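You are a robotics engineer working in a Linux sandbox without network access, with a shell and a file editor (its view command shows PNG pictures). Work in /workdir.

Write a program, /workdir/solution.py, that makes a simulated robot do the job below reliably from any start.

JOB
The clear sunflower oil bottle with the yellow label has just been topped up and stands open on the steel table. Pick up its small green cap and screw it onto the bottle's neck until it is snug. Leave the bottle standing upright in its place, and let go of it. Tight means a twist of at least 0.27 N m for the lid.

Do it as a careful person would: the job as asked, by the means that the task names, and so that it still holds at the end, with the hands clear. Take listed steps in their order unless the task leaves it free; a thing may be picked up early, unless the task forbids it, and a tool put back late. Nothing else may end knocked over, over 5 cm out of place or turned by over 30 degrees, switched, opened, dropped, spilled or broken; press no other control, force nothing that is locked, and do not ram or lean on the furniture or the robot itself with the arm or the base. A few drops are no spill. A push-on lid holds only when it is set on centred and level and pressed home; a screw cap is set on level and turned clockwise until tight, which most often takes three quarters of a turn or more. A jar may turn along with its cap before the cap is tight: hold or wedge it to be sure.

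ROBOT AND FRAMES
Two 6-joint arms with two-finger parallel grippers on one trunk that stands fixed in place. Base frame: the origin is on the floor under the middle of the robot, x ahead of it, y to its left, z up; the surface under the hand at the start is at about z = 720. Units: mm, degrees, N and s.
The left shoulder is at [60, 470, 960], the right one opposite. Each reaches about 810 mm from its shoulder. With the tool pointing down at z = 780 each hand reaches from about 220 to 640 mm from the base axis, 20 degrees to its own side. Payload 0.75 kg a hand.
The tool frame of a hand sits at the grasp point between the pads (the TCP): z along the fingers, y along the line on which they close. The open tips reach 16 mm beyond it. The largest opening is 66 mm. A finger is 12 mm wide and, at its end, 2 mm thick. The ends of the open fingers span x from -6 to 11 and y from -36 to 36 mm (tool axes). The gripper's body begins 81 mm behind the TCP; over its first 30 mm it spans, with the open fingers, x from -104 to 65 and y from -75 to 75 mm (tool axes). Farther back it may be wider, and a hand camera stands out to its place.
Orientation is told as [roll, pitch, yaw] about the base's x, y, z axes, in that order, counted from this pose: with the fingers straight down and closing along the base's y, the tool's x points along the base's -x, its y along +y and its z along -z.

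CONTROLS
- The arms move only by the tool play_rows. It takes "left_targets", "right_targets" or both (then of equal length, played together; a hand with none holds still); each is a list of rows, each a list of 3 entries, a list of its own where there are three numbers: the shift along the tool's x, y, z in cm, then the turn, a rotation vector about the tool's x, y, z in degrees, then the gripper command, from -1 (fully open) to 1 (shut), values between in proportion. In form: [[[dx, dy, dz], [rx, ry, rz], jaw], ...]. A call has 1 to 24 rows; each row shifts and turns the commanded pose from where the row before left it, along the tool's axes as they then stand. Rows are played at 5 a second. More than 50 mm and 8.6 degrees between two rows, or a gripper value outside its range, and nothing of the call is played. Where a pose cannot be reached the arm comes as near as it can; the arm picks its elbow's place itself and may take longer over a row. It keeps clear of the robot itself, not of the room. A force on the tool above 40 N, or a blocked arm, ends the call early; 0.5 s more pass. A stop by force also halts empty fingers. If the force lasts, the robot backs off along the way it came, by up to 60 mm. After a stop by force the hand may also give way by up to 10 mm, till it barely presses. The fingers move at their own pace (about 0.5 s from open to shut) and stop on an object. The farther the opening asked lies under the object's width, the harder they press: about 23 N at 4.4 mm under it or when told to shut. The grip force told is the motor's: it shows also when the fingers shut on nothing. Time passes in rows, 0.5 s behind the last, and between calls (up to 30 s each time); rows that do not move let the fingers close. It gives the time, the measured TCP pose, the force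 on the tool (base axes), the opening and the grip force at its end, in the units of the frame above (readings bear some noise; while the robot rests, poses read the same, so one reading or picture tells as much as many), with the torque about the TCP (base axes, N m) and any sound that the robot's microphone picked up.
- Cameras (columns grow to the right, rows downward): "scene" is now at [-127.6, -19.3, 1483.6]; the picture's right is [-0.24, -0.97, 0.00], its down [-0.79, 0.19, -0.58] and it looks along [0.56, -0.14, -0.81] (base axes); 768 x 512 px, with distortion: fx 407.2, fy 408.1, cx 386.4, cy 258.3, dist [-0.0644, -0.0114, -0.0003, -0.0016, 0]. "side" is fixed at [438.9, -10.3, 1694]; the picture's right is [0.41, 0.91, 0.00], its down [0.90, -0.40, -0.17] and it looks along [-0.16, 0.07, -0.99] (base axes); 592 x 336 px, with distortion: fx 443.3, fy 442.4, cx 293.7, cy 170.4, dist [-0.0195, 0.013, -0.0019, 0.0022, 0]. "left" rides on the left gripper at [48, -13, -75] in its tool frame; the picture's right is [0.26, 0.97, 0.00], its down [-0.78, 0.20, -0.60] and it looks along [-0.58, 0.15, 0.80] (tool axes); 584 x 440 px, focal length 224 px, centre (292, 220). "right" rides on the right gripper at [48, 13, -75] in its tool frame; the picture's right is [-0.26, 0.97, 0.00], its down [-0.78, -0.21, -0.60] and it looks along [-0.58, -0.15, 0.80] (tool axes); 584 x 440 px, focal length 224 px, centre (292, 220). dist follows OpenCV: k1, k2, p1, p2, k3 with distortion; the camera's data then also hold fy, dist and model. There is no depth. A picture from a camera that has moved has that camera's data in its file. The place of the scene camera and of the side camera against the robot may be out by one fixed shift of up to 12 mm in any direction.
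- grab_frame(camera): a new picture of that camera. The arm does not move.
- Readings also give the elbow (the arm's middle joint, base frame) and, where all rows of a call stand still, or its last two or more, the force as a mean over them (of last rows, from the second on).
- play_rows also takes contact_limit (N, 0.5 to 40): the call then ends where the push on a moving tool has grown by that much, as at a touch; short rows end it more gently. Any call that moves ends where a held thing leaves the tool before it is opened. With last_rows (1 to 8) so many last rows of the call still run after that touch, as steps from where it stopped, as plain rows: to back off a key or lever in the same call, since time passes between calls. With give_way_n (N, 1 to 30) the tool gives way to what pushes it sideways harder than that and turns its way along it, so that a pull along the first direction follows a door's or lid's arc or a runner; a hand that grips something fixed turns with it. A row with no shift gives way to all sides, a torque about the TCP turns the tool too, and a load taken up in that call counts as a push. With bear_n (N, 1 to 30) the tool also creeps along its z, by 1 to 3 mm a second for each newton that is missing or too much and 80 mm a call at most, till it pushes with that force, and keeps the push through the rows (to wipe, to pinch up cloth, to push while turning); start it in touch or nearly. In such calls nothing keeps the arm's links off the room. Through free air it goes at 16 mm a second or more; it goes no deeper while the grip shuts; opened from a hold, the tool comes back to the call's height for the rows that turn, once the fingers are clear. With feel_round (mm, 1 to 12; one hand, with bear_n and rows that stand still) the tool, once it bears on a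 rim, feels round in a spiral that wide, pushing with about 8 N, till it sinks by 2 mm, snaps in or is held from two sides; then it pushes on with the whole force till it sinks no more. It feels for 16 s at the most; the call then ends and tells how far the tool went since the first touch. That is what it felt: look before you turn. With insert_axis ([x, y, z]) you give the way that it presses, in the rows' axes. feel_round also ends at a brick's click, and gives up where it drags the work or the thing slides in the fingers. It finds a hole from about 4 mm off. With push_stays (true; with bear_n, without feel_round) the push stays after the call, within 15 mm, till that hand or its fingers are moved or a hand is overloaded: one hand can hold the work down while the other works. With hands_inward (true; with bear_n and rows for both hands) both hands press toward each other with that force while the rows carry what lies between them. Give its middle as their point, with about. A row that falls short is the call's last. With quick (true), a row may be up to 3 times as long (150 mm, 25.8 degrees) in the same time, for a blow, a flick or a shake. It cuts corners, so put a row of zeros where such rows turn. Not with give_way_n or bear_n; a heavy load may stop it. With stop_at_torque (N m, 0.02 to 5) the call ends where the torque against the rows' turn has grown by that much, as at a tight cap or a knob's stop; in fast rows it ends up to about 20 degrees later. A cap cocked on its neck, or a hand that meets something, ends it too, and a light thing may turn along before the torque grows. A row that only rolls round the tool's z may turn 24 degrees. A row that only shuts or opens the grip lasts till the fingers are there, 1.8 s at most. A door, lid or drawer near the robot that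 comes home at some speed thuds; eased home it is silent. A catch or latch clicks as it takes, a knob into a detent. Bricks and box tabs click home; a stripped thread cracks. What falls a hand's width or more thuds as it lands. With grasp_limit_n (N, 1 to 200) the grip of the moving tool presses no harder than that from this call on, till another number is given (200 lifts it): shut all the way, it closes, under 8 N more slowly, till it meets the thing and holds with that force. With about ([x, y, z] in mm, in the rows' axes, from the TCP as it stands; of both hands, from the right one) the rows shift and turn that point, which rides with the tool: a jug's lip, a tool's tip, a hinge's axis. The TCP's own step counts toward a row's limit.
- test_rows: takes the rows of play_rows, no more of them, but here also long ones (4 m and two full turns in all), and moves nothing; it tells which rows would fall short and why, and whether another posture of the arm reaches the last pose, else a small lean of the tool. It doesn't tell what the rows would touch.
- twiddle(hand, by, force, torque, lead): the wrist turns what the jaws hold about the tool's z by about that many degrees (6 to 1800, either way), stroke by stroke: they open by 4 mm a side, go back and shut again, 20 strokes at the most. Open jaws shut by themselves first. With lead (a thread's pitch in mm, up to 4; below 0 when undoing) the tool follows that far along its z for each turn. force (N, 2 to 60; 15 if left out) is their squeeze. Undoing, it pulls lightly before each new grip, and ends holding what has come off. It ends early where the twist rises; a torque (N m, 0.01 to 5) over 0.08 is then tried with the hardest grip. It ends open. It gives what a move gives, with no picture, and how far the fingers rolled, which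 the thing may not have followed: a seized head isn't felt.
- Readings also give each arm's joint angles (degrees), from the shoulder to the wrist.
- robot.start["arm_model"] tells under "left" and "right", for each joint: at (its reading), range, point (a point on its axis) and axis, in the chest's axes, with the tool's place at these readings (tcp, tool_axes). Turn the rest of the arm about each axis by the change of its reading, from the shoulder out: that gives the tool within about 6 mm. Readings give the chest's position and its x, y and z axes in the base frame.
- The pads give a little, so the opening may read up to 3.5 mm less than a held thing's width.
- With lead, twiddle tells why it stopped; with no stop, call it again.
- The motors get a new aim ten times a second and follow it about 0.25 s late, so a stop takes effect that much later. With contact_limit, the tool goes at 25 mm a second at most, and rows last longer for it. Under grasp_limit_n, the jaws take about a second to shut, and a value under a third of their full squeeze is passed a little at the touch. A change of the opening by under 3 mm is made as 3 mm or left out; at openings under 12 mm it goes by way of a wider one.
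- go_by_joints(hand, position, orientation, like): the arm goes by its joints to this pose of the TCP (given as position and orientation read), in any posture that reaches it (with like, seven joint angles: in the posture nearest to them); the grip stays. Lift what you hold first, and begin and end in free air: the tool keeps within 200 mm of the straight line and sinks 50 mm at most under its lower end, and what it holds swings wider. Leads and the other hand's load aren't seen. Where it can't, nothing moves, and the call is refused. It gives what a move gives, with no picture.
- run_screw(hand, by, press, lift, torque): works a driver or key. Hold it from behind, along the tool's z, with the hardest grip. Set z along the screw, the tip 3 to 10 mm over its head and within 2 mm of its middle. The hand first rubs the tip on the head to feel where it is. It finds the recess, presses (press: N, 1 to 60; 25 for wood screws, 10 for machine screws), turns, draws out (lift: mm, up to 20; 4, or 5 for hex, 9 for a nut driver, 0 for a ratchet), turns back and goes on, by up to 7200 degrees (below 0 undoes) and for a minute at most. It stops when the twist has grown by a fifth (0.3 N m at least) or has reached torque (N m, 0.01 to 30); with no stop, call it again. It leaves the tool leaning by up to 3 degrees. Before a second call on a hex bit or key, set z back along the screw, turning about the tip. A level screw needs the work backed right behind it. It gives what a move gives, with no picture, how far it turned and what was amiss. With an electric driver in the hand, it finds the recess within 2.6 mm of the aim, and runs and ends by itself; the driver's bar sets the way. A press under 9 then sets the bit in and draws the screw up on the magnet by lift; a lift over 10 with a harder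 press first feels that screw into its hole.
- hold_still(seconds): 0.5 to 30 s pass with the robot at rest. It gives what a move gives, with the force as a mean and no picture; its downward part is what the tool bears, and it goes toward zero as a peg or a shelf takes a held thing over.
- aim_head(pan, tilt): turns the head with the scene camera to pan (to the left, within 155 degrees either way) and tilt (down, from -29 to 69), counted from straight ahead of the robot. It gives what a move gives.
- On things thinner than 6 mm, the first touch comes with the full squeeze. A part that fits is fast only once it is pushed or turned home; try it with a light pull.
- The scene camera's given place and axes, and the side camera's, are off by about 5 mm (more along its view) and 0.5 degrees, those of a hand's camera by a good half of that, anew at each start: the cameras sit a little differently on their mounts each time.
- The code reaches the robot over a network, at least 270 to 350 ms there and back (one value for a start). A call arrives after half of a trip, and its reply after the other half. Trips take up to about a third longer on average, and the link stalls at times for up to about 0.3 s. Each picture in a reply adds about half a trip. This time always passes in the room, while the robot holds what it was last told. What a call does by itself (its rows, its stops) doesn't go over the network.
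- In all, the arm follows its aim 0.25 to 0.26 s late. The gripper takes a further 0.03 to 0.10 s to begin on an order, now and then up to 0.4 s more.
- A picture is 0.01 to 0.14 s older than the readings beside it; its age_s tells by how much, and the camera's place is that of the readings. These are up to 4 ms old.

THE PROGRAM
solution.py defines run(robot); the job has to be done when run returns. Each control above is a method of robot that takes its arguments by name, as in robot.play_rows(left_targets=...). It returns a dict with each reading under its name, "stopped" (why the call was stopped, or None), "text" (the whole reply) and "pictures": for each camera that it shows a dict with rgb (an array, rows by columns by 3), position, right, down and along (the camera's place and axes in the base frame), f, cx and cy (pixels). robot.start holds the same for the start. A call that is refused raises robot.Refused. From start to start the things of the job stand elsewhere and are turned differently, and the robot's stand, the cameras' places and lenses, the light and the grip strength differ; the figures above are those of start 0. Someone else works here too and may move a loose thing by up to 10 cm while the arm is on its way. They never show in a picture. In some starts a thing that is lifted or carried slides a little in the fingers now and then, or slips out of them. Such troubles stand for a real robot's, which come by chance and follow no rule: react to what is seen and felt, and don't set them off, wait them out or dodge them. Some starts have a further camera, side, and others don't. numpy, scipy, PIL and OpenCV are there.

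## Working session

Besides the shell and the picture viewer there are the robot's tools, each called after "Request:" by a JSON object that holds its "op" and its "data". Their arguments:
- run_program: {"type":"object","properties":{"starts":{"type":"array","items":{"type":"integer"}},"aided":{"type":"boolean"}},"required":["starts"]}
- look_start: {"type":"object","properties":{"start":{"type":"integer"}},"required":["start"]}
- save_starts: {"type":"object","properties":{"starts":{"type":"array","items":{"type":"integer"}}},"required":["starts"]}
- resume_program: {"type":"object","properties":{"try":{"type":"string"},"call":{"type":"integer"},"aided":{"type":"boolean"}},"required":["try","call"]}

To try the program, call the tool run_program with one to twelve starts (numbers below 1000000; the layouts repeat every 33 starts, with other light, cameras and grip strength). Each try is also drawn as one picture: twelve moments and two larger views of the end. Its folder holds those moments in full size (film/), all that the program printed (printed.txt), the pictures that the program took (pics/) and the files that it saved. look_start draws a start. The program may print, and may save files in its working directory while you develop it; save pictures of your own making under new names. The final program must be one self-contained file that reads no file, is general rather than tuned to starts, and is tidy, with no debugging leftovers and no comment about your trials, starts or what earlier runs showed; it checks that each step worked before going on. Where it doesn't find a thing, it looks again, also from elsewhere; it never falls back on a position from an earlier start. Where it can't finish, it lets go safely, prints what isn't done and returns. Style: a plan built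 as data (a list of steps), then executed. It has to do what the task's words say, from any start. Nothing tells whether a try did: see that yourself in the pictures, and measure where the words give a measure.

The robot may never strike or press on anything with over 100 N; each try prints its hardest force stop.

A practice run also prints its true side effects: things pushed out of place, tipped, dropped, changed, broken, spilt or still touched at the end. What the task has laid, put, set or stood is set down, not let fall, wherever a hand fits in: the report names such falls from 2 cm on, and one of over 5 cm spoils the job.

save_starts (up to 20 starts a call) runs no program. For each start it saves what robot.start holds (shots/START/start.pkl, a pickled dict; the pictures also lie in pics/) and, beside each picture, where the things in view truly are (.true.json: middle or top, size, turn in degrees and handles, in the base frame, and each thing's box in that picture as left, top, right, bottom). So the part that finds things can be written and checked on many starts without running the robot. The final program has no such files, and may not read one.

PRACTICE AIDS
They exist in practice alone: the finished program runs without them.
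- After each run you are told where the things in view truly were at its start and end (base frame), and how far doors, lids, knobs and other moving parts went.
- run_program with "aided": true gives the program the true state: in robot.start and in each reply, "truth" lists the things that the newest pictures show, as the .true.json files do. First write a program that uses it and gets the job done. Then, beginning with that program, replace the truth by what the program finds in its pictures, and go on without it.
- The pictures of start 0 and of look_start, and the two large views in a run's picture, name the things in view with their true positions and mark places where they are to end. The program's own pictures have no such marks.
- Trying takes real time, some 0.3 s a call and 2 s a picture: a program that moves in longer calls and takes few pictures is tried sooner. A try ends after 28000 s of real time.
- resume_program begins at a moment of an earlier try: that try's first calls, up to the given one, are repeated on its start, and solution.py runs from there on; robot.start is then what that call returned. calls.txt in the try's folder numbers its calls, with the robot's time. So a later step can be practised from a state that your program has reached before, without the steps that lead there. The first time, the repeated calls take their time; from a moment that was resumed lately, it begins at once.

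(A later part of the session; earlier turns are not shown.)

```bash
cd /workdir && sed -n 400,760p solution.py
```

```text
    """One arm with its gripper and camera. `lean` turns the axes as read into the true ones."""

    JOINTS = [0, 1, 3, 4, 5, 6]
    RUN_UP = np.array([0.8, 3.0, 1.4, 1.4, -1.4, 1.2])  # degrees: a little over each joint's dead band
    EASE = [0.25, 0.22, 0.19, 0.13, 0.10, 0.06, 0.03, 0.02]
    STILL = np.zeros(6)

    def __init__(self, link, side):
        self.link, self.side = link, side
        self.model = {key: np.array(value) for key, value in link.robot.start["arm_model"][side].items()}
        self.chest = np.array(link.robot.start["chest position"])
        self.shoulder = self.chest + self.model["point"][1]
        self.lean, self.mount, self.jaw = np.eye(3), None, -1.0
        self.aim = self.read_axes

    def read(self, name):
        return np.array(self.link.readings[f"{self.side}_{name}"], float)

    @property
    def position(self):
        return self.read("position")

    @property
    def read_axes(self):
        return Rotation.from_euler("xyz", self.read("orientation"), degrees=True).as_matrix() @ FINGERS_DOWN

    @property
    def axes(self):
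        return self.lean @ self.read_axes

    @property
    def upright(self):
        """The nearest axes with the fingers straight down."""
        return rot(swing(self.axes[:, 2], -UP)) @ self.axes

    @property
    def gap(self):
        return float(self.read("finger_gap"))

    @property
    def holds(self):
        """Whether the jaws are shut on something as wide as the cap or the neck."""
        return self.jaw > 0.9 and 24 < self.gap < 44

    @property
    def pull(self):
        """Upward force that the motors put on the tool."""
        return float(-self.read("force")[2])

    @property
    def twist(self):
        """Torque against a clockwise roll."""
        return float(-self.read("wrist_torque") @ self.read_axes[:, 2])

    @property
    def roll_angle(self):
        """The last joint's angle, growing with a clockwise roll."""
        sense = np.sign(self.model["axis"][6] @ self.model["tool_axes"][2])
        return float(sense * self.read("joint angles")[6])

    def point(self, offset):
        return self.position + self.axes @ offset

    def jacobian(self):
        """Shift and turn of the TCP for one degree of each joint."""
        angles = self.read("joint angles") - self.model["at"]
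        turn, shift, columns = np.eye(3), self.chest, []
        for i in self.JOINTS:
            axis, point = turn @ unit(self.model["axis"][i]), turn @ self.model["point"][i] + shift
            columns.append(np.r_[np.radians(np.cross(axis, self.position - point)), axis])
            step = rot(axis * angles[i])
            turn, shift = step @ turn, step @ (shift - point) + point
        return np.array(columns).T

    def play(self, steps, **options):
        """Play steps, each a shift and a turn in base axes. Returns whether a limit in the options ended them."""
        for first in range(0, len(steps), 24):
            rows = []
            for step in steps[first:first + 24]:
                rows.append([(step[:3] @ self.aim / 10).tolist(), (step[3:] @ self.aim).tolist(), self.jaw])
                self.aim = rot(step[3:]) @ self.aim
            stopped = self.link.call("play_rows", **{f"{self.side}_targets": rows}, **options)["stopped"]
            if stopped or size(rotvec(self.aim @ self.read_axes.T)) > 9:
                self.aim = self.read_axes
            if stopped and options:
                return True
            if stopped:
                raise Setback(stopped)
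        return False

    def way_to(self, position, axes):
        return np.r_[position - self.position, rotvec(self.lean.T @ axes @ self.read_axes.T)]

    @staticmethod
    def split(way, pace=30.0):
        count = int(max(1, np.ceil(size(way[:3]) / pace), np.ceil(size(way[3:]) / 8)))
        return [way / count] * count

    def shift(self, by, pace=30.0, **options):
        return self.play(self.split(np.r_[by, 0, 0, 0], pace), **options)

    def roll(self, by, pace=20.0, **options):
        """Roll clockwise about the fingers' direction, at so many degrees a row."""
        count = int(max(1, np.ceil(abs(by) / pace)))
        return self.play([np.r_[0, 0, 0, self.aim[:, 2] * by / count]] * count, **options)

    def move(self, position, axes, pace=30.0):
        """Go straight to about a pose, at so many millimetres a row."""
        self.play(self.split(self.way_to(position, axes), pace))

    def settle(self, position, axes, within=1.2):
        """Go exactly to a pose. Each joint takes a short run-up that lifts the hand and lowers it again,
        so that the joint's friction always ends on the same side."""
        for _ in range(5):
            run_up = self.jacobian() @ self.RUN_UP
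            steps = self.split(self.way_to(position, axes) - run_up, 20)
            self.play(steps + [self.STILL] + [run_up * share for share in self.EASE])
            way = self.way_to(position, axes)
            if size(way[:3] * [1, 1, 0.7]) < within and size(way[3:]) < 0.7 * within:
                return

    def lower_to_touch(self, depth):
        """Go down until something bears the hand. The first part only takes up the joints' friction."""
        self.shift(-18 * UP, pace=3)
        return self.shift(-depth * UP, pace=3, contact_limit=7)

    def swing_to(self, position, axes, posture):
        """Go to a pose by the joints, in the posture nearest to the given one."""
        angles = Rotation.from_matrix(self.lean.T @ axes @ FINGERS_DOWN).as_euler("xyz", degrees=True)
        stopped = self.link.call("go_by_joints", hand=self.side, position=position.tolist(),
                                 orientation=angles.tolist(), like=posture)["stopped"]
        self.aim = self.read_axes if stopped else self.lean.T @ axes
        if stopped:
            raise Setback(stopped)

    def grip(self, opening):
        """Set the jaws to an opening in millimetres; 0 is the full grip."""
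        self.jaw = float(np.clip(1 - opening / 33, -1, 1))
        self.play([self.STILL] * 3)

    def open(self):
        if self.jaw > -1:
            self.grip(66)

    def look(self, level=False):
        """A view from the hand's camera. With `level`, the room's edges in it first correct the hand's lean."""
        picture = self.link.picture(self.side)
        place = (picture["position"] - self.position) @ self.read_axes
        view = View(picture, place, self.read_axes.T @ np.array([picture[k] for k in ("right", "down", "along")]).T)
        if self.mount is None and self.gap > 60:
            self.mount = mount_shift(view, self.gap)
        view.position = self.point(place if self.mount is None else place + self.mount)
        view.axes = self.axes @ view.axes
        up = true_up(view) if level else None
        if up is not None:
            self.level_by(up, view)
        return view

    def level_by(self, up, view):
        """Take in that the direction `up` in a view of this hand is the true vertical, if that is believable."""
        turn = rot(swing(up, UP))
        if size(rotvec(turn @ self.lean)) < 10:
            self.lean = turn @ self.lean
            view.position, view.axes = self.position + turn @ (view.position - self.position), turn @ view.axes


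# ---- The job ----

SNUG = 0.6  # N m as read at the wrist, which includes the wrist's own friction
LEAST_TWIST = 0.43  # N m as read: what must be reached where a grip slips before SNUG
ROLL_LIMIT = 163.0
MOST_SETBACKS = 10
RIM = 27.5  # height of the cap's middle over the ring when it rests on the neck's rim
HOVER = 36.0  # the same, while it is being centred
PRESS = 20.0  # how far the right hand's command lies below the neck while the cap is tightened
SKIM = 10.0  # height at which the bottle is carried
MOST_PULL = 20.0  # N as read while lifting, which includes the joints' friction
STIFFNESS = 0.5  # N for each millimetre that the right hand trails its command

WORKPLACE = np.array([450.0, 0, TABLE])  # middle of the part of the table that the hands reach
PARK = {"left": (np.array([310.0, 340, 1120]), downward(-25)), "right": (np.array([310.0, -340, 1120]), downward(0))}
SIDE_POSTURE = [70, 20, 0, 120, 35, -60, 160]
NECK_GRIP = np.array([10.5, 0, 7])  # where the ring lies in the right tool frame
PICK_GRIP = np.array([2.5, 0, 10.5])  # where the cap's middle lies in the left tool frame, to carry it
SCREW_GRIP = np.array([0.5, 0, 12.5])  # the same, to turn it
GRIPPER_BODY = np.array([[x, y, z] for x in (-104, -20, 65) for y in (-75, 0, 75) for z in (-81, -111)]
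                        + [[x, y, z] for x in (-50, 50) for y in (-50, 50) for z in (-20, -160, -220)], float)

LOOSE, HELD, ON_NECK, TIGHT, CHECKED, FINISHED = range(6)  # how far the cap has got


class Job:
    """The right hand holds the bottle by its neck, the left one handles the cap.

    The left hand can point straight down over the neck only near its own shoulder, so the right
    hand stands the bottle there for the capping and puts it back afterwards."""

    def __init__(self, robot):
        self.link = Link(robot)
        self.left, self.right = Hand(self.link, "left"), Hand(self.link, "right")
        self.stage = LOOSE
        self.edge = None  # x of the table's front edge
        self.ring = None  # middle of the neck's ring
        self.home = None  # the same where the bottle belongs
        self.standing = True  # whether the bottle stands on its own
        self.at_bottle = False  # whether the right hand is at the bottle
        self.cap = None  # middle of the cap where it last lay, on the table or on the neck
        self.blanks = []  # places where the left hand has looked for the cap in vain
        self.cap_axis = None  # the held cap's axis in the left tool frame
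        self.twist = 0.0  # the most that the cap has borne

    # Looking

    def clear_the_view(self):
        for hand in (self.left, self.right):
            hand.move(*PARK[hand.side], pace=45)

    def scene_views(self):
        """Views of the table from the head, first straight ahead and then to the sides."""
        for pan, tilt in ((0, 52), (-15, 46), (15, 58)):
            self.link.call("aim_head", pan=pan, tilt=tilt)
            yield View(self.link.picture("scene"))
        if "side" in self.link.robot.start["pictures"]:
            yield View(self.link.picture("side"))

    def find_bottle(self):
        for view in self.scene_views():
            foot = spot_bottle(view, WORKPLACE, 450)
            if foot is not None:
                self.ring = foot + RING_HEIGHT * UP
                self.edge = self.edge or spot_table_edge(view, foot[0]) or foot[0] - 45
                return
        raise Setback("the bottle is not to be seen", back_to=Job.clear_the_view)

    def see_neck(self, near, reach, level=True):
        """Middle of the ring as the right camera sees it, or None."""
        for _ in range(2):
            found = find(RING if self.stage < ON_NECK else CLOSURE, self.right.look(level), near, reach)
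            if found:
                return found[0]
        return None

    def follow_bottle(self):
        """Take the bottle's place from its oil, as the right hand or else the head sees it. Returns the change."""
        foot = spot_bottle(self.right.look(level=True), self.ring, 150)
        if foot is None:
            foot = spot_bottle(View(self.link.picture("scene")), self.ring, 150)
        if foot is None:
            self.withdraw_right()
            raise Setback("the bottle is not where it was", back_to=Job.find_bottle)
        moved = flat(foot - self.ring)
        self.ring = self.ring + moved
        return size(moved)

    def locate_neck(self):
        """Update the ring's place. Returns whether the ring itself was seen, and not only the oil."""
        ring = self.see_neck(self.ring, 40)
        if ring is None:
            self.follow_bottle()
        else:
            self.ring = ring
        return ring is not None

    # The bottle

    def neck_axes(self, ring):
        return sideways(bearing_of(ring - self.right.shoulder) - 20)

    def reach_for_bottle(self):
        hand, axes = self.right, self.neck_axes(self.ring)
        hand.swing_to(self.ring - 100 * axes[:, 2] + 135 * UP, axes, SIDE_POSTURE)
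        self.at_bottle = True
        for height in (65, 10):
            for _ in range(3):
                if self.follow_bottle() < 35:
                    break
                axes = self.neck_axes(self.ring)
                hand.move(flat(self.ring - 100 * axes[:, 2]) + hand.position[2] * UP, axes)
            hand.move(self.ring - 90 * axes[:, 2] + height * UP, axes)

    def hold_bottle(self):
        """Centre the open jaws on the neck of the standing bottle and shut them, unless they hold it already."""
        hand = self.right
        if self.standing and hand.holds:
            return
        self.stand_bottle()
        for attempt in range(8):
            seen = self.locate_neck()
            axes = self.neck_axes(self.ring)
            off = (self.ring - hand.point(NECK_GRIP)) @ axes
            if seen and (np.abs(off) < np.array([1.5, 2, 2.5]) * (1 if attempt < 4 else 2)).all():
                hand.grip(0)
                break
            stand_off = 45 * (not seen or off[2] > 60 or abs(off[1]) > 12)
            if stand_off and off[2] < 35:
                hand.shift(-45 * hand.axes[:, 2])
            hand.settle(self.ring - axes @ NECK_GRIP - stand_off * axes[:, 2], axes, within=3 if stand_off else 1.5)
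        if not hand.holds:
            raise Setback("the right hand has not got the bottle's neck")
        if self.home is None:
            self.home = self.ring

    def stand_bottle(self):
        """Lower the bottle onto the table if it is carried, and open the jaws. Empty ones first back away from it."""
        hand = self.right
        if not self.standing:
            self.standing, self.ring = True, flat(hand.point(NECK_GRIP)) + self.ring[2] * UP
            if hand.holds:
                hand.lower_to_touch(50)
        if hand.gap < 15:
            hand.shift(-55 * hand.axes[:, 2], pace=10)
        hand.open()

    def move_bottle(self, spot, within):
        """Stand the bottle at a spot and leave the jaws around its neck. If it slides, it is taken anew."""
        slack = 1.0
        for _ in range(14):
            if self.standing and size(flat(spot - self.ring)) < slack * within:
                return
            self.hold_bottle()
            if self.skim_bottle(spot):
                slack = min(slack + 0.5, 2.5)
            self.stand_bottle()
            self.locate_neck()
        raise Setback("the bottle does not get to its spot")

    def skim_bottle(self, spot):
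        """Carry the bottle just over the table, as long as it stays put in the fingers. Returns whether it got there.

        The full bottle is all that the arm can lift: far from the shoulder the table keeps a little of its weight."""
        hand, rest, in_hand = self.right, self.ring[2], NECK_GRIP
        self.standing = False
        hand.shift(30 * UP, pace=10)
        sag = self.neck_axes(self.ring).T @ hand.axes
        for _ in range(30):
            ring = self.see_neck(hand.point(in_hand), 40, level=False)
            if ring is not None:
                in_hand = (ring - hand.position) @ hand.axes
            if not hand.holds or in_hand[0] < 0 or not -4 < in_hand[2] < 14:
                break
            ring, spare = hand.point(in_hand), (MOST_PULL - hand.pull) / STIFFNESS
            way, rise = flat(spot - ring), min(rest + SKIM - ring[2], spare)
            if size(way) < 4:
                return True
            step = way * min(1, 40 / size(way)) * (rise < 8)
            axes = self.neck_axes(ring + step) @ sag
            hand.move(ring + step + rise * UP - axes @ in_hand, axes, pace=10)
        return False

    def put_bottle_back(self):
        if self.at_bottle and self.home is not None:
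            self.stand_bottle()
            self.move_bottle(self.home, within=8)

    def withdraw_right(self):
        hand = self.right
        if self.at_bottle:
            self.stand_bottle()
            hand.shift(-80 * hand.axes[:, 2] + 25 * UP, pace=15)
            hand.shift((TABLE + 400 - hand.position[2]) * UP)
            self.at_bottle = False
```

```bash
cd /workdir && sed -n 760,1100p solution.py
```

```text
            self.at_bottle = False

    def check_bottle(self):
        """Make sure from afar that the capped bottle still stands upright where it was left."""
        ring = self.see_neck(self.ring, 30)
        if ring is None:
            raise Setback("the capped bottle is not to be seen in its place", back_to=Job.find_bottle)

    # The cap on the table

    def lobby(self, height):
        """A place for the left hand to wait, over the free front of the table."""
        return np.array([self.edge + 110, 300, height])

    def park_left(self):
        hand = self.left
        if hand.position[2] < TABLE + 340:
            hand.move(self.lobby(hand.position[2]), hand.axes)
        hand.move(*PARK["left"])

    def cap_views(self):
        yield from self.scene_views()
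        for position, bearing in (([310, 200, 1100], -60), ([330, 300, 1100], 0), ([310, 200, 1100], -130)):
            self.left.move(np.array(position, float), downward(bearing, 10))
            yield self.left.look()

    def find_cap(self):
        self.left.open()
        self.park_left()
        for view in self.cap_views():
            for place in spot_caps(view):
                in_reach = place[0] > self.edge - 60 and size(flat(place - self.left.shoulder)) < 760
                if in_reach and sum(size(place - blank) < 30 for blank in self.blanks) < 2:
                    self.cap = place
                    return
        raise Setback("the cap is not to be seen")

    def pick_axes(self):
        """Fingers down, or leaning outward as far as the arm needs to reach the cap."""
        way = flat(self.cap - self.left.shoulder)
        return downward(bearing_of(way), np.degrees(np.arcsin(np.clip((size(way) - 550) / 200, 0, 0.75))))

    def room_for_pick(self, ring):
        """Least gap that the left hand keeps to the bottle and the right hand on its way to the cap."""
        axes = self.pick_axes()
        above = self.cap - 110 * axes[:, 2]
        way = np.r_[np.linspace(self.lobby(above[2]), above, 8), [self.cap]]
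        body = (way[:, None] + GRIPPER_BODY @ axes.T).reshape(-1, 3)
        back = -self.neck_axes(ring)[:, 2]
        return min(np.linalg.norm(flat(body - ring - distance * back), axis=1).min() - radius
                   for distance, radius in ((0, 52), (120, 80), (220, 60)))

    def make_room(self):
        """Stand the bottle aside if it is in the way of the left hand."""
        if self.standing and self.room_for_pick(self.ring) > 25:
            return
        spots = [np.array([x, y, self.ring[2]]) for x in np.arange(max(self.edge + 70, 300), self.edge + 250, 20)
                 for y in np.arange(-260, 100, 20)]
        for spot in sorted(spots, key=lambda s: size(s - self.ring)):
            if 390 < size(flat(spot - self.right.shoulder)) < 690 and self.room_for_pick(spot) > 40:
                self.park_left()
                self.move_bottle(spot, within=12)
                return
        raise Setback("there is no room to reach the cap", back_to=Job.find_cap)

    def pick_cap(self):
        hand, axes = self.left, self.pick_axes()
        above = self.cap - 110 * axes[:, 2]
        hand.move(self.lobby(hand.position[2]), axes)
        hand.move(self.lobby(above[2] + 20), axes)
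        hand.move(above + 15 * UP, axes, pace=20)
        for attempt in range(8):
            view = hand.look()
            found = find(CAP, view, self.cap, 40)
            if found is None:
                self.blanks.append(self.cap)
                hand.shift(-80 * axes[:, 2] * (attempt > 0))
                raise Setback("the cap is not where it was", back_to=Job.find_cap)
            if attempt == 1:
                hand.level_by((find(CAP, view, found[0], 10, stiffness=0.05) or found)[1], view)
                found = find(CAP, view, self.cap, 40) or found
            self.cap = found[0]
            off = (self.cap - hand.point(PICK_GRIP)) @ axes
            if (np.abs(off) < np.array([2, 3, 2]) * (1 if attempt < 5 else 1.7)).all():
                hand.grip(0)
                break
            stand_off = 45 if off[2] > 70 or abs(off[1]) > 12 else 0
            hand.settle(self.cap - axes @ PICK_GRIP - stand_off * axes[:, 2], axes, within=3 if stand_off else 1.8)
        self.stage, self.cap_axis = HELD, UP @ axes
        hand.move(self.cap - 110 * axes[:, 2], axes, pace=20)
        self.check_cap_held()
        hand.move(self.lobby(above[2]), axes)
        self.check_cap_held()

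    def check_cap_held(self):
        if not self.left.holds:
            self.stage = LOOSE
            raise Setback("the cap is not in the left hand", back_to=Job.find_cap)

    # Capping

    def bring_bottle(self):
        """Stand the bottle where the left hand can point straight down onto its neck, and hold it there."""
        shoulder = self.left.shoulder
        x = max(self.edge + 65, 300)
        y = shoulder[1] - np.sqrt(max(480 ** 2 - (x - shoulder[0]) ** 2, 0))
        self.move_bottle(np.array([x, y, self.ring[2]]), within=15)
        self.hold_bottle()

    def bring_cap(self):
        """Hold the cap level over the neck, with the fingers to either side of the right camera's view."""
        hand, height = self.left, TABLE + RING_HEIGHT
        axes = downward(bearing_of(-self.right.axes[:, 2]))
        axes = rot(swing(axes @ self.cap_axis, UP)) @ axes
        for position, turn in ((self.lobby(height + 100), hand.axes), (flat(self.ring) + (height + 100) * UP, axes)):
            self.check_cap_held()
            hand.move(position, turn)
        self.check_cap_held()
        hand.settle(flat(self.ring) + (height + 46) * UP - axes @ PICK_GRIP, axes, within=3)

    def set_cap_on(self):
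        """Centre and level the cap by the right camera and lower it, till it has slipped over the thread."""
        hand, centre, axis, lowered = self.left, self.ring + 46 * UP, UP, False
        aim = 0.8 * unit(flat(hand.shoulder - self.ring))  # the hand strays outward on its way down
        for attempt in range(30):
            view = self.right.look()
            self.check_cap_held()
            self.ring = (find(RING, view, self.ring, 10) or [self.ring])[0]
            found = find(CAP, view, centre, 45, axis, stiffness=0.15, beside_ring=self.ring)
            (centre, axis), before = found or (centre, UP), hand.position
            off = centre - self.ring
            close = found is not None and off[2] < 42 and size(flat(off)) < 8
            turn = swing(axis, UP) * close
            if close and off[2] < SEATED + 3 and size(turn) < 5:
                self.stage = ON_NECK
                hand.shift(6 * UP)
                return
            if found is None:
                hand.shift((HOVER + 2 + 3 * (attempt % 3) - off[2]) * UP, pace=2)
                lowered = False
            elif close and off[2] < RIM - 3 and size(turn) < 4:
                hand.shift((SEATED - 1 - off[2]) * UP, pace=1.5)
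            elif close and not lowered and size(flat(off) - aim) < min(1 + 0.06 * attempt, 2) and size(turn) < 2.5:
                hand.shift((RIM - 7 - off[2]) * UP, pace=1.5)
                lowered = True
            else:
                if lowered:
                    aim = np.clip(aim - 0.4 * flat(off), -2, 2)
                axes = rot(turn) @ hand.axes
                hand.settle(hand.point(PICK_GRIP) - off + aim + HOVER * UP - axes @ PICK_GRIP, axes, within=1.0)
                axis, lowered = UP, False
            centre = centre + hand.position - before
        raise Setback("the cap does not go onto the neck")

    def let_go_of_cap(self):
        """Open the left hand and lift it off the cap."""
        hand = self.left
        if hand.jaw > -1:
            hand.open()
            self.cap = hand.point(SCREW_GRIP)
            hand.shift(25 * UP)

    def grip_cap(self):
        """Wind the open left hand back, centre it upright on the cap and shut it."""
        hand = self.left
        self.let_go_of_cap()
        hand.move(self.cap + 30 * UP, hand.upright)
        hand.roll(-ROLL_LIMIT - hand.roll_angle)
        for attempt in range(7):
            found = find(CLOSURE, hand.look(level=attempt < 2), self.cap - SEATED * UP, 25)
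            if found is None:
                hand.shift(10 * UP)
                continue
            self.cap = found[0] + SEATED * UP
            off = np.r_[(self.cap - hand.point(SCREW_GRIP)) @ hand.upright, size(swing(hand.axes[:, 2], -UP))]
            if (np.abs(off) < np.array([2, 2.5, 2.5, 2]) * (1 if attempt < 4 else 1.5)).all():
                hand.grip(0)
                break
            place = self.cap - hand.upright @ SCREW_GRIP + 16 * UP * (size(off[:2]) > 9)
            hand.settle(place, hand.upright, within=1.8)
        if not hand.holds:
            raise Setback("the left hand has not got the cap on the neck")

    def screw_cap(self):
        hand = self.left
        self.hold_bottle()
        for _ in range(2):
            self.grip_cap()
            hand.shift(-3 * UP)
            while hand.roll_angle < ROLL_LIMIT - 24 and hand.holds:
                stopped = hand.roll(min(160, ROLL_LIMIT - 18 - hand.roll_angle), pace=7, stop_at_torque=0.15)
                if (stopped or hand.twist > 0.18) and self.tighten():
                    self.stage = TIGHT
                    return
        raise Setback("the cap does not get tight")

    def tighten(self):
        """Turn on in small steps, each read at rest, till the twist is snug or grows no more.

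        Both hands bear down meanwhile, so that the table helps to keep the bottle from turning.
        Returns whether the cap bore the twist that makes it tight."""
        hand, twists = self.left, []
        self.right.shift(-PRESS * UP, pace=5)
        hand.shift(-4 * UP, pace=2)
        for step in range(14):
            hand.roll(2)
            twists.append(hand.twist)
            if twists[-1] > SNUG or step - np.argmax(twists) > 4 or hand.roll_angle > ROLL_LIMIT:
                break
        hand.roll(-1.5)
        hand.shift(6 * UP)
        self.right.shift(PRESS * UP, pace=5)
        self.twist = max(twists)
        return self.twist > LEAST_TWIST

    def check_seat(self):
        """Make sure that the cap sits level and right down at the ring."""
        for _ in range(3):
            self.left.shift(15 * UP)
            found = find(CAP, self.right.look(), self.ring + SEATED * UP, 15, stiffness=0.15, beside_ring=self.ring)
            if found and found[0][2] - self.ring[2] < SEATED + 0.3 and size(swing(found[1], UP)) < 3.5:
                self.stage = CHECKED
                return
        self.stage = ON_NECK
        raise Setback("the cap does not sit right down on the neck", back_to=Job.screw_cap)

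    def withdraw_left(self):
        hand = self.left
        hand.shift(max(TABLE + 360 - hand.position[2], 0) * UP, pace=15)
        hand.roll(-hand.roll_angle)
        self.park_left()

    def lay_cap_down(self):
        """Stand a cap that is still in the hand on the free front of the table."""
        hand = self.left
        if self.stage == HELD and hand.holds:
            hand.shift(max(TABLE + 350 - hand.position[2], 0) * UP, pace=15)
            hand.move(self.lobby(hand.position[2]), hand.axes)
            hand.move(self.lobby(TABLE + 60), hand.axes, pace=20)
            hand.lower_to_touch(50)
            self.stage = LOOSE


# Each step: its name, what it does, and the cap's stage from which on it is no longer needed.
PLAN = [
    ("move the hands out of the view", Job.clear_the_view, FINISHED),
    ("find the bottle", Job.find_bottle, FINISHED),
    ("reach for the bottle", Job.reach_for_bottle, FINISHED),
    ("take the bottle by its neck", Job.hold_bottle, FINISHED),
    ("find the cap", Job.find_cap, HELD),
    ("make room to reach the cap", Job.make_room, HELD),
    ("pick up the cap", Job.pick_cap, HELD),
    ("stand the bottle between the hands", Job.bring_bottle, ON_NECK),
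    ("bring the cap over the neck", Job.bring_cap, ON_NECK),
    ("set the cap on the neck", Job.set_cap_on, ON_NECK),
    ("screw the cap tight", Job.screw_cap, TIGHT),
    ("let go of the cap", Job.let_go_of_cap, CHECKED),
    ("check the cap's seat", Job.check_seat, CHECKED),
    ("take the left hand away", Job.withdraw_left, FINISHED),
    ("put the bottle back in its place", Job.put_bottle_back, FINISHED),
    ("let go of the bottle", Job.withdraw_right, FINISHED),
    ("check that the bottle stands in its place", Job.check_bottle, FINISHED),
]

# What is done instead of the rest of the plan when the job has to be given up.
WIND_UP = [
    ("lay the cap down", Job.lay_cap_down),
    ("let go of the cap", Job.let_go_of_cap),
    ("take the left hand away", Job.withdraw_left),
    ("put the bottle back in its place", Job.put_bottle_back),
    ("let go of the bottle", Job.withdraw_right),
]


def wind_up(job, undone):
    """Set down what is held, take the hands away and tell which steps of the plan are not done."""
    for name, action in WIND_UP:
        try:
            action(job)
            undone = [step for step in undone if step != name]
        except Setback as setback:
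            print(f"{name}: {setback}")
    print("Not done: " + "; ".join(undone))


def run(robot):
    job, actions = Job(robot), [action for _, action, _ in PLAN]
    index, setbacks = 0, 0
    while index < len(PLAN):
        name, action, until = PLAN[index]
        try:
            if job.stage < until:
                action(job)
            index += 1
        except Setback as setback:
            print(f"{name}: {setback}")
            index, setbacks = actions.index(setback.back_to or action), setbacks + 1
            if setbacks > MOST_SETBACKS:
                return wind_up(job, [name for name, _, until in PLAN[index:] if job.stage < until])
    print(f"Done: the cap took {job.twist:.2f} N m.")
```

Request:
{"op": "run_program", "data": {"starts": [2000,2001,2002,2003,2004,2005,2006,2007,2008,2009,2010,2011]}}

```text
start 2000: the program ran to its end; ended at 224 s after 137 calls; force stops 0; side effects: none; picture: runs/028_start2000/film.png
truly, at the start (base frame, mm): lid middle [510.0, 130.0, 729.0], turned -90.0 degrees; sunflower oil bottle middle [425.0, -91.0, 856.0], turned -132.0 degrees
truly, at the end (base frame, mm): lid middle [434.0, -82.0, 987.0], turned -121.0 degrees; sunflower oil bottle middle [434.0, -82.0, 856.0], turned -140.0 degrees
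truly, parts that move: right table drawer slides from 0 (shut) to 380 (open) mm: 0 at the start, 0 to 0 on the way, 0 at the end; kitchen scale tare button slides from 0 (shut) to 2 (open) mm: -0 at the start, -0 to -0 on the way, -0 at the end; middle table drawer slides from 0 (shut) to 380 (open) mm: 0 at the start, 0 to 0 on the way, 0 at the end; press plate turns from 0 (shut) to 112 (open) degrees: -0 at the start, -0 to -0 on the way, -0 at the end
Done: the cap took 0.61 N m.

start 2001: the program ran to its end; ended at 248 s after 147 calls; force stops 0; side effects: none; picture: runs/028_start2001/film.png
truly, at the start (base frame, mm): lid middle [510.0, 30.0, 729.0], turned -90.0 degrees; sunflower oil bottle middle [519.0, -161.0, 856.0], turned -66.0 degrees
truly, at the end (base frame, mm): lid middle [518.0, -160.0, 988.0], turned -117.0 degrees; sunflower oil bottle middle [518.0, -160.0, 856.0], turned -65.0 degrees; kitchen scale tare button middle [664.0, -105.0, 739.0], slid to -0.0 (shut 0.0, open 2.0)
truly, parts that move: kitchen scale tare button slides from 0 (shut) to 2 (open) mm: -0 at the start, -0 to -0 on the way, -0 at the end; right table drawer slides from 0 (shut) to 380 (open) mm: 0 at the start, 0 to 0 on the way, 0 at the end; middle table drawer slides from 0 (shut) to 380 (open) mm: 0 at the start, 0 to 0 on the way, 0 at the end; press plate turns from 0 (shut) to 112 (open) degrees: -0 at the start, -0 to -0 on the way, -0 at the end
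Done: the cap took 0.54 N m.

start 2002: the program ran to its end; ended at 226 s after 130 calls; force stops 0; side effects: none; picture: runs/028_start2002/film.png
truly, at the start (base frame, mm): lid middle [460.0, 80.0, 729.0], turned -90.0 degrees; sunflower oil bottle middle [364.0, -50.0, 856.0], turned 81.0 degrees
truly, at the end (base frame, mm): lid middle [366.0, -42.0, 988.0], turned -118.0 degrees; sunflower oil bottle middle [366.0, -42.0, 856.0], turned 74.0 degrees
truly, parts that move: kitchen scale tare button slides from 0 (shut) to 2 (open) mm: -0 at the start, -0 to -0 on the way, -0 at the end; right table drawer slides from 0 (shut) to 380 (open) mm: 0 at the start, 0 to 0 on the way, 0 at the end; middle table drawer slides from 0 (shut) to 380 (open) mm: 0 at the start, 0 to 0 on the way, 0 at the end; press plate turns from 0 (shut) to 112 (open) degrees: -0 at the start, -0 to -0 on the way, -0 at the end
Done: the cap took 0.58 N m.

start 2003: the program ran to its end; ended at 210 s after 126 calls; force stops 0; side effects: none; picture: runs/028_start2003/film.png
truly, at the start (base frame, mm): lid middle [460.0, 80.0, 729.0], turned -90.0 degrees; sunflower oil bottle middle [335.0, -120.0, 856.0], turned 139.0 degrees
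truly, at the end (base frame, mm): lid middle [342.0, -116.0, 988.0], turned -106.0 degrees; sunflower oil bottle middle [342.0, -116.0, 856.0], turned 136.0 degrees
truly, parts that move: right table drawer slides from 0 (shut) to 380 (open) mm: 0 at the start, 0 to 0 on the way, 0 at the end; kitchen scale tare button slides from 0 (shut) to 2 (open) mm: -0 at the start, -0 to -0 on the way, -0 at the end; middle table drawer slides from 0 (shut) to 380 (open) mm: 0 at the start, 0 to 0 on the way, 0 at the end; press plate turns from 0 (shut) to 112 (open) degrees: -0 at the start, -0 to -0 on the way, -0 at the end
Done: the cap took 0.62 N m.

start 2004: the program ran to its end; ended at 250 s after 154 calls; force stops 0; side effects: none; picture: runs/028_start2004/film.png
truly, at the start (base frame, mm): lid middle [510.0, 80.0, 729.0], turned -90.0 degrees; sunflower oil bottle middle [494.0, -79.0, 856.0], turned -63.0 degrees
truly, at the end (base frame, mm): lid middle [491.0, -73.0, 987.0], turned -117.0 degrees; sunflower oil bottle middle [491.0, -73.0, 856.0], turned -63.0 degrees
truly, parts that move: kitchen scale tare button slides from 0 (shut) to 2 (open) mm: -0 at the start, -0 to -0 on the way, -0 at the end; right table drawer slides from 0 (shut) to 380 (open) mm: 0 at the start, 0 to 0 on the way, 0 at the end; middle table drawer slides from 0 (shut) to 380 (open) mm: 0 at the start, 0 to 0 on the way, 0 at the end; press plate turns from 0 (shut) to 112 (open) degrees: -0 at the start, -0 to -0 on the way, -0 at the end
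Done: the cap took 0.71 N m.

start 2005: the program ran to its end; ended at 242 s after 150 calls; force stops 0; side effects: none; picture: runs/028_start2005/film.png
truly, at the start (base frame, mm): lid middle [460.0, 30.0, 729.0], turned -90.0 degrees; sunflower oil bottle middle [325.0, -124.0, 856.0], turned -63.0 degrees
truly, at the end (base frame, mm): lid middle [326.0, -123.0, 988.0], turned -125.0 degrees; sunflower oil bottle middle [326.0, -123.0, 856.0], turned -73.0 degrees
truly, parts that move: right table drawer slides from 0 (shut) to 380 (open) mm: 0 at the start, 0 to 0 on the way, 0 at the end; kitchen scale tare button slides from 0 (shut) to 2 (open) mm: -0 at the start, -0 to -0 on the way, -0 at the end; middle table drawer slides from 0 (shut) to 380 (open) mm: 0 at the start, 0 to 0 on the way, 0 at the end; press plate turns from 0 (shut) to 112 (open) degrees: -0 at the start, -0 to -0 on the way, -0 at the end
Done: the cap took 0.60 N m.

start 2006: the program ran to its end; ended at 234 s after 137 calls; force stops 0; side effects: none; picture: runs/028_start2006/film.png
truly, at the start (base frame, mm): lid middle [510.0, 80.0, 729.0], turned -90.0 degrees; sunflower oil bottle middle [371.0, -3.0, 856.0], turned -155.0 degrees
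truly, at the end (base frame, mm): lid middle [381.0, 6.0, 987.0], turned -103.0 degrees; sunflower oil bottle middle [381.0, 6.0, 856.0], turned -159.0 degrees
truly, parts that move: right table drawer slides from 0 (shut) to 380 (open) mm: 0 at the start, 0 to 0 on the way, 0 at the end; kitchen scale tare button slides from 0 (shut) to 2 (open) mm: -0 at the start, -0 to -0 on the way, -0 at the end; middle table drawer slides from 0 (shut) to 380 (open) mm: 0 at the start, 0 to 0 on the way, 0 at the end; press plate turns from 0 (shut) to 112 (open) degrees: -0 at the start, -0 to -0 on the way, -0 at the end
Done: the cap took 0.66 N m.

start 2007: the program ran to its end; ended at 260 s after 153 calls; force stops 0; side effects: none; picture: runs/028_start2007/film.png
truly, at the start (base frame, mm): lid middle [460.0, 80.0, 729.0], turned -90.0 degrees; sunflower oil bottle middle [465.0, -146.0, 856.0], turned 89.0 degrees
truly, at the end (base frame, mm): lid middle [470.0, -147.0, 988.0], turned -115.0 degrees; sunflower oil bottle middle [470.0, -147.0, 856.0], turned 93.0 degrees
truly, parts that move: kitchen scale tare button slides from 0 (shut) to 2 (open) mm: -0 at the start, -0 to -0 on the way, -0 at the end; right table drawer slides from 0 (shut) to 380 (open) mm: 0 at the start, 0 to 0 on the way, 0 at the end; middle table drawer slides from 0 (shut) to 380 (open) mm: 0 at the start, 0 to 0 on the way, 0 at the end; press plate turns from 0 (shut) to 112 (open) degrees: -0 at the start, -0 to -0 on the way, -0 at the end
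Done: the cap took 0.60 N m.

start 2008: the program ran to its end; ended at 231 s after 130 calls; force stops 0; side effects: none; picture: runs/028_start2008/film.png
truly, at the start (base frame, mm): lid middle [510.0, 30.0, 729.0], turned -90.0 degrees; sunflower oil bottle middle [398.0, -86.0, 856.0], turned -58.0 degrees
truly, at the end (base frame, mm): lid middle [408.0, -79.0, 987.0], turned -106.0 degrees; sunflower oil bottle middle [408.0, -79.0, 856.0], turned -58.0 degrees
truly, parts that move: kitchen scale tare button slides from 0 (shut) to 2 (open) mm: -0 at the start, -0 to -0 on the way, -0 at the end; right table drawer slides from 0 (shut) to 380 (open) mm: 0 at the start, 0 to 0 on the way, 0 at the end; middle table drawer slides from 0 (shut) to 380 (open) mm: 0 at the start, 0 to 0 on the way, 0 at the end; press plate turns from 0 (shut) to 112 (open) degrees: -0 at the start, -0 to -0 on the way, -0 at the end
Done: the cap took 0.61 N m.

start 2009: the program ran to its end; ended at 278 s after 158 calls; force stops 0; side effects: none; picture: runs/028_start2009/film.png
truly, at the start (base frame, mm): lid middle [460.0, 80.0, 729.0], turned -90.0 degrees; sunflower oil bottle middle [296.0, -108.0, 856.0], turned 159.0 degrees
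truly, at the end (base frame, mm): lid middle [297.0, -108.0, 988.0], turned -100.0 degrees; sunflower oil bottle middle [297.0, -108.0, 856.0], turned 169.0 degrees
truly, parts that move: right table drawer slides from 0 (shut) to 380 (open) mm: 0 at the start, 0 to 0 on the way, 0 at the end; kitchen scale tare button slides from 0 (shut) to 2 (open) mm: -0 at the start, -0 to -0 on the way, -0 at the end; middle table drawer slides from 0 (shut) to 380 (open) mm: 0 at the start, 0 to 0 on the way, 0 at the end; press plate turns from 0 (shut) to 112 (open) degrees: -0 at the start, -0 to -0 on the way, -0 at the end
Done: the cap took 0.61 N m.

start 2010: the program ran to its end; ended at 224 s after 136 calls; force stops 0; side effects: none; picture: runs/028_start2010/film.png
truly, at the start (base frame, mm): lid middle [410.0, 30.0, 729.0], turned -90.0 degrees; sunflower oil bottle middle [340.0, -161.0, 856.0], turned -152.0 degrees; raw arepa middle [564.0, 496.0, 731.0]; masa ball middle [561.0, 628.0, 746.0]; dough tray middle [620.0, 550.0, 727.0], turned -88.0 degrees
truly, at the end (base frame, mm): lid middle [347.0, -158.0, 987.0], turned -100.0 degrees; sunflower oil bottle middle [347.0, -158.0, 856.0], turned -162.0 degrees
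truly, parts that move: kitchen scale tare button slides from 0 (shut) to 2 (open) mm: -0 at the start, -0 to -0 on the way, -0 at the end; press plate turns from 0 (shut) to 112 (open) degrees: -0 at the start, -0 to -0 on the way, -0 at the end
Done: the cap took 0.58 N m.

start 2011: the program ran to its end; ended at 242 s after 137 calls; force stops 0; side effects: none; picture: runs/028_start2011/film.png
truly, at the start (base frame, mm): lid middle [410.0, 80.0, 729.0], turned -90.0 degrees; sunflower oil bottle middle [305.0, -127.0, 856.0], turned -88.0 degrees
truly, at the end (base frame, mm): lid middle [312.0, -121.0, 988.0], turned -111.0 degrees; sunflower oil bottle middle [312.0, -121.0, 856.0], turned -88.0 degrees
truly, parts that move: right table drawer slides from 0 (shut) to 380 (open) mm: 0 at the start, 0 to 0 on the way, 0 at the end; kitchen scale tare button slides from 0 (shut) to 2 (open) mm: -0 at the start, -0 to -0 on the way, -0 at the end; middle table drawer slides from 0 (shut) to 380 (open) mm: 0 at the start, 0 to 0 on the way, 0 at the end; press plate turns from 0 (shut) to 112 (open) degrees: -0 at the start, -0 to -0 on the way, -0 at the end
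Done: the cap took 0.60 N m.
```

View /workdir/runs/028_start2009/film.png

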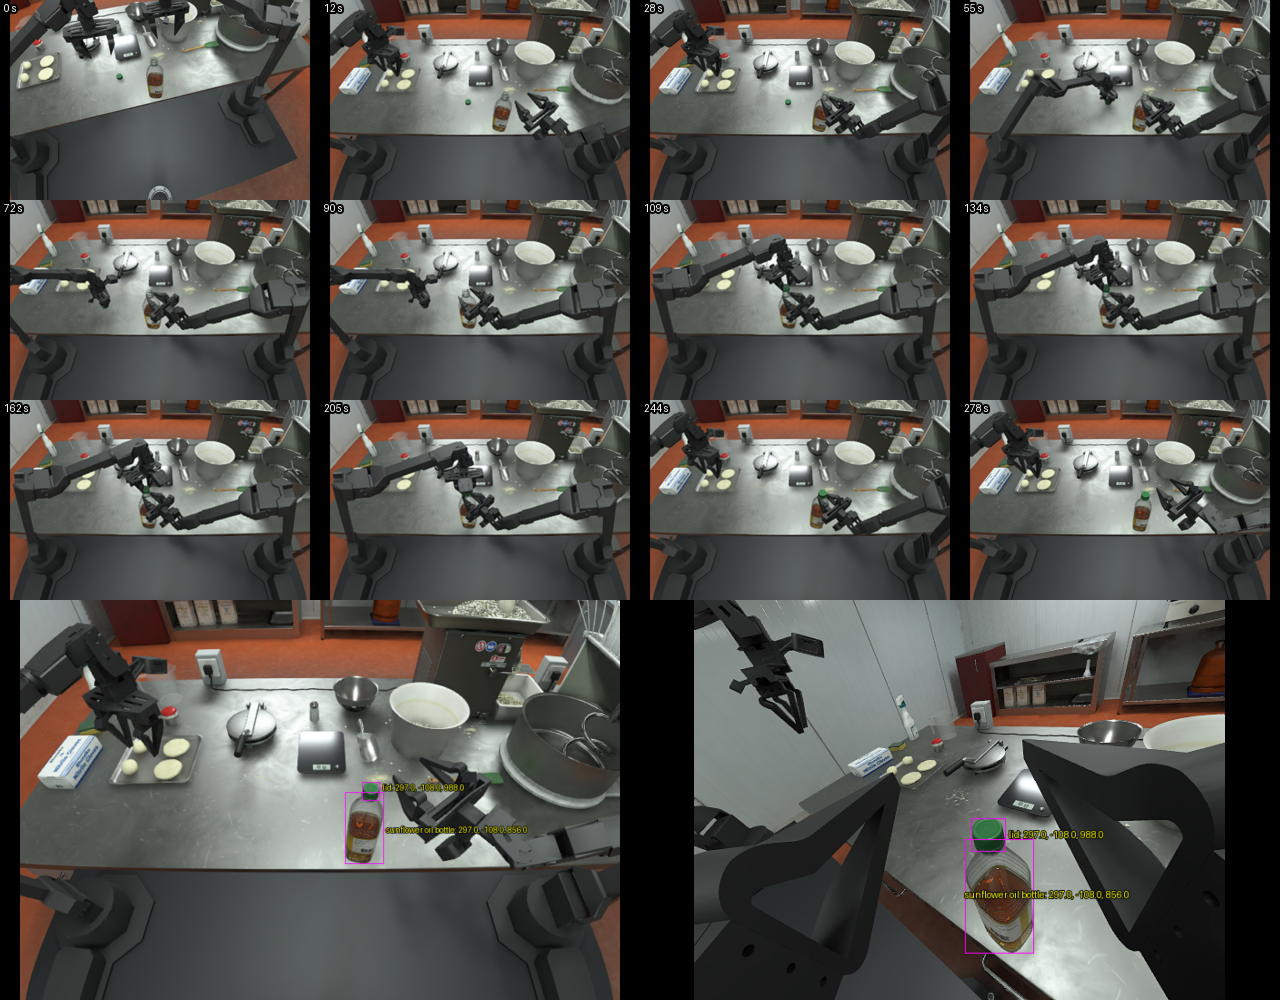

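```bash
cd /workdir && ls runs | tail -15 && ls runs/028_start2009 && cat runs/028_start2009/printed.txt && grep -il "left the tool\|thud\|crack" runs/028_*/calls.txt; head -30 runs/028_start2009/calls.txt
```

```text
027_start1056
027_start1070
027_start1103
028_start2000
028_start2001
028_start2002
028_start2003
028_start2004
028_start2005
028_start2006
028_start2007
028_start2008
028_start2009
028_start2010
028_start2011
calls.txt
film
film.png
pics
printed.txt
solution.py
Done: the cap took 0.61 N m.
1 2.0 s play_rows
2 3.8 s play_rows
3 5.4 s aim_head
4 5.7 s grab_frame
5 10.2 s go_by_joints
6 10.5 s grab_frame
7 12.5 s play_rows
8 12.8 s grab_frame
9 14.7 s play_rows
10 15.0 s grab_frame
11 18.5 s play_rows
12 18.9 s grab_frame
13 22.6 s play_rows
14 23.0 s grab_frame
15 25.2 s play_rows
16 26.2 s play_rows
17 27.6 s aim_head
18 27.9 s grab_frame
19 29.6 s play_rows
20 32.4 s play_rows
21 35.6 s play_rows
22 36.0 s grab_frame
23 39.4 s play_rows
24 39.7 s grab_frame
25 43.2 s play_rows
26 46.3 s play_rows
27 49.5 s play_rows
28 52.6 s play_rows
29 52.9 s grab_frame
30 54.8 s play_rows
```

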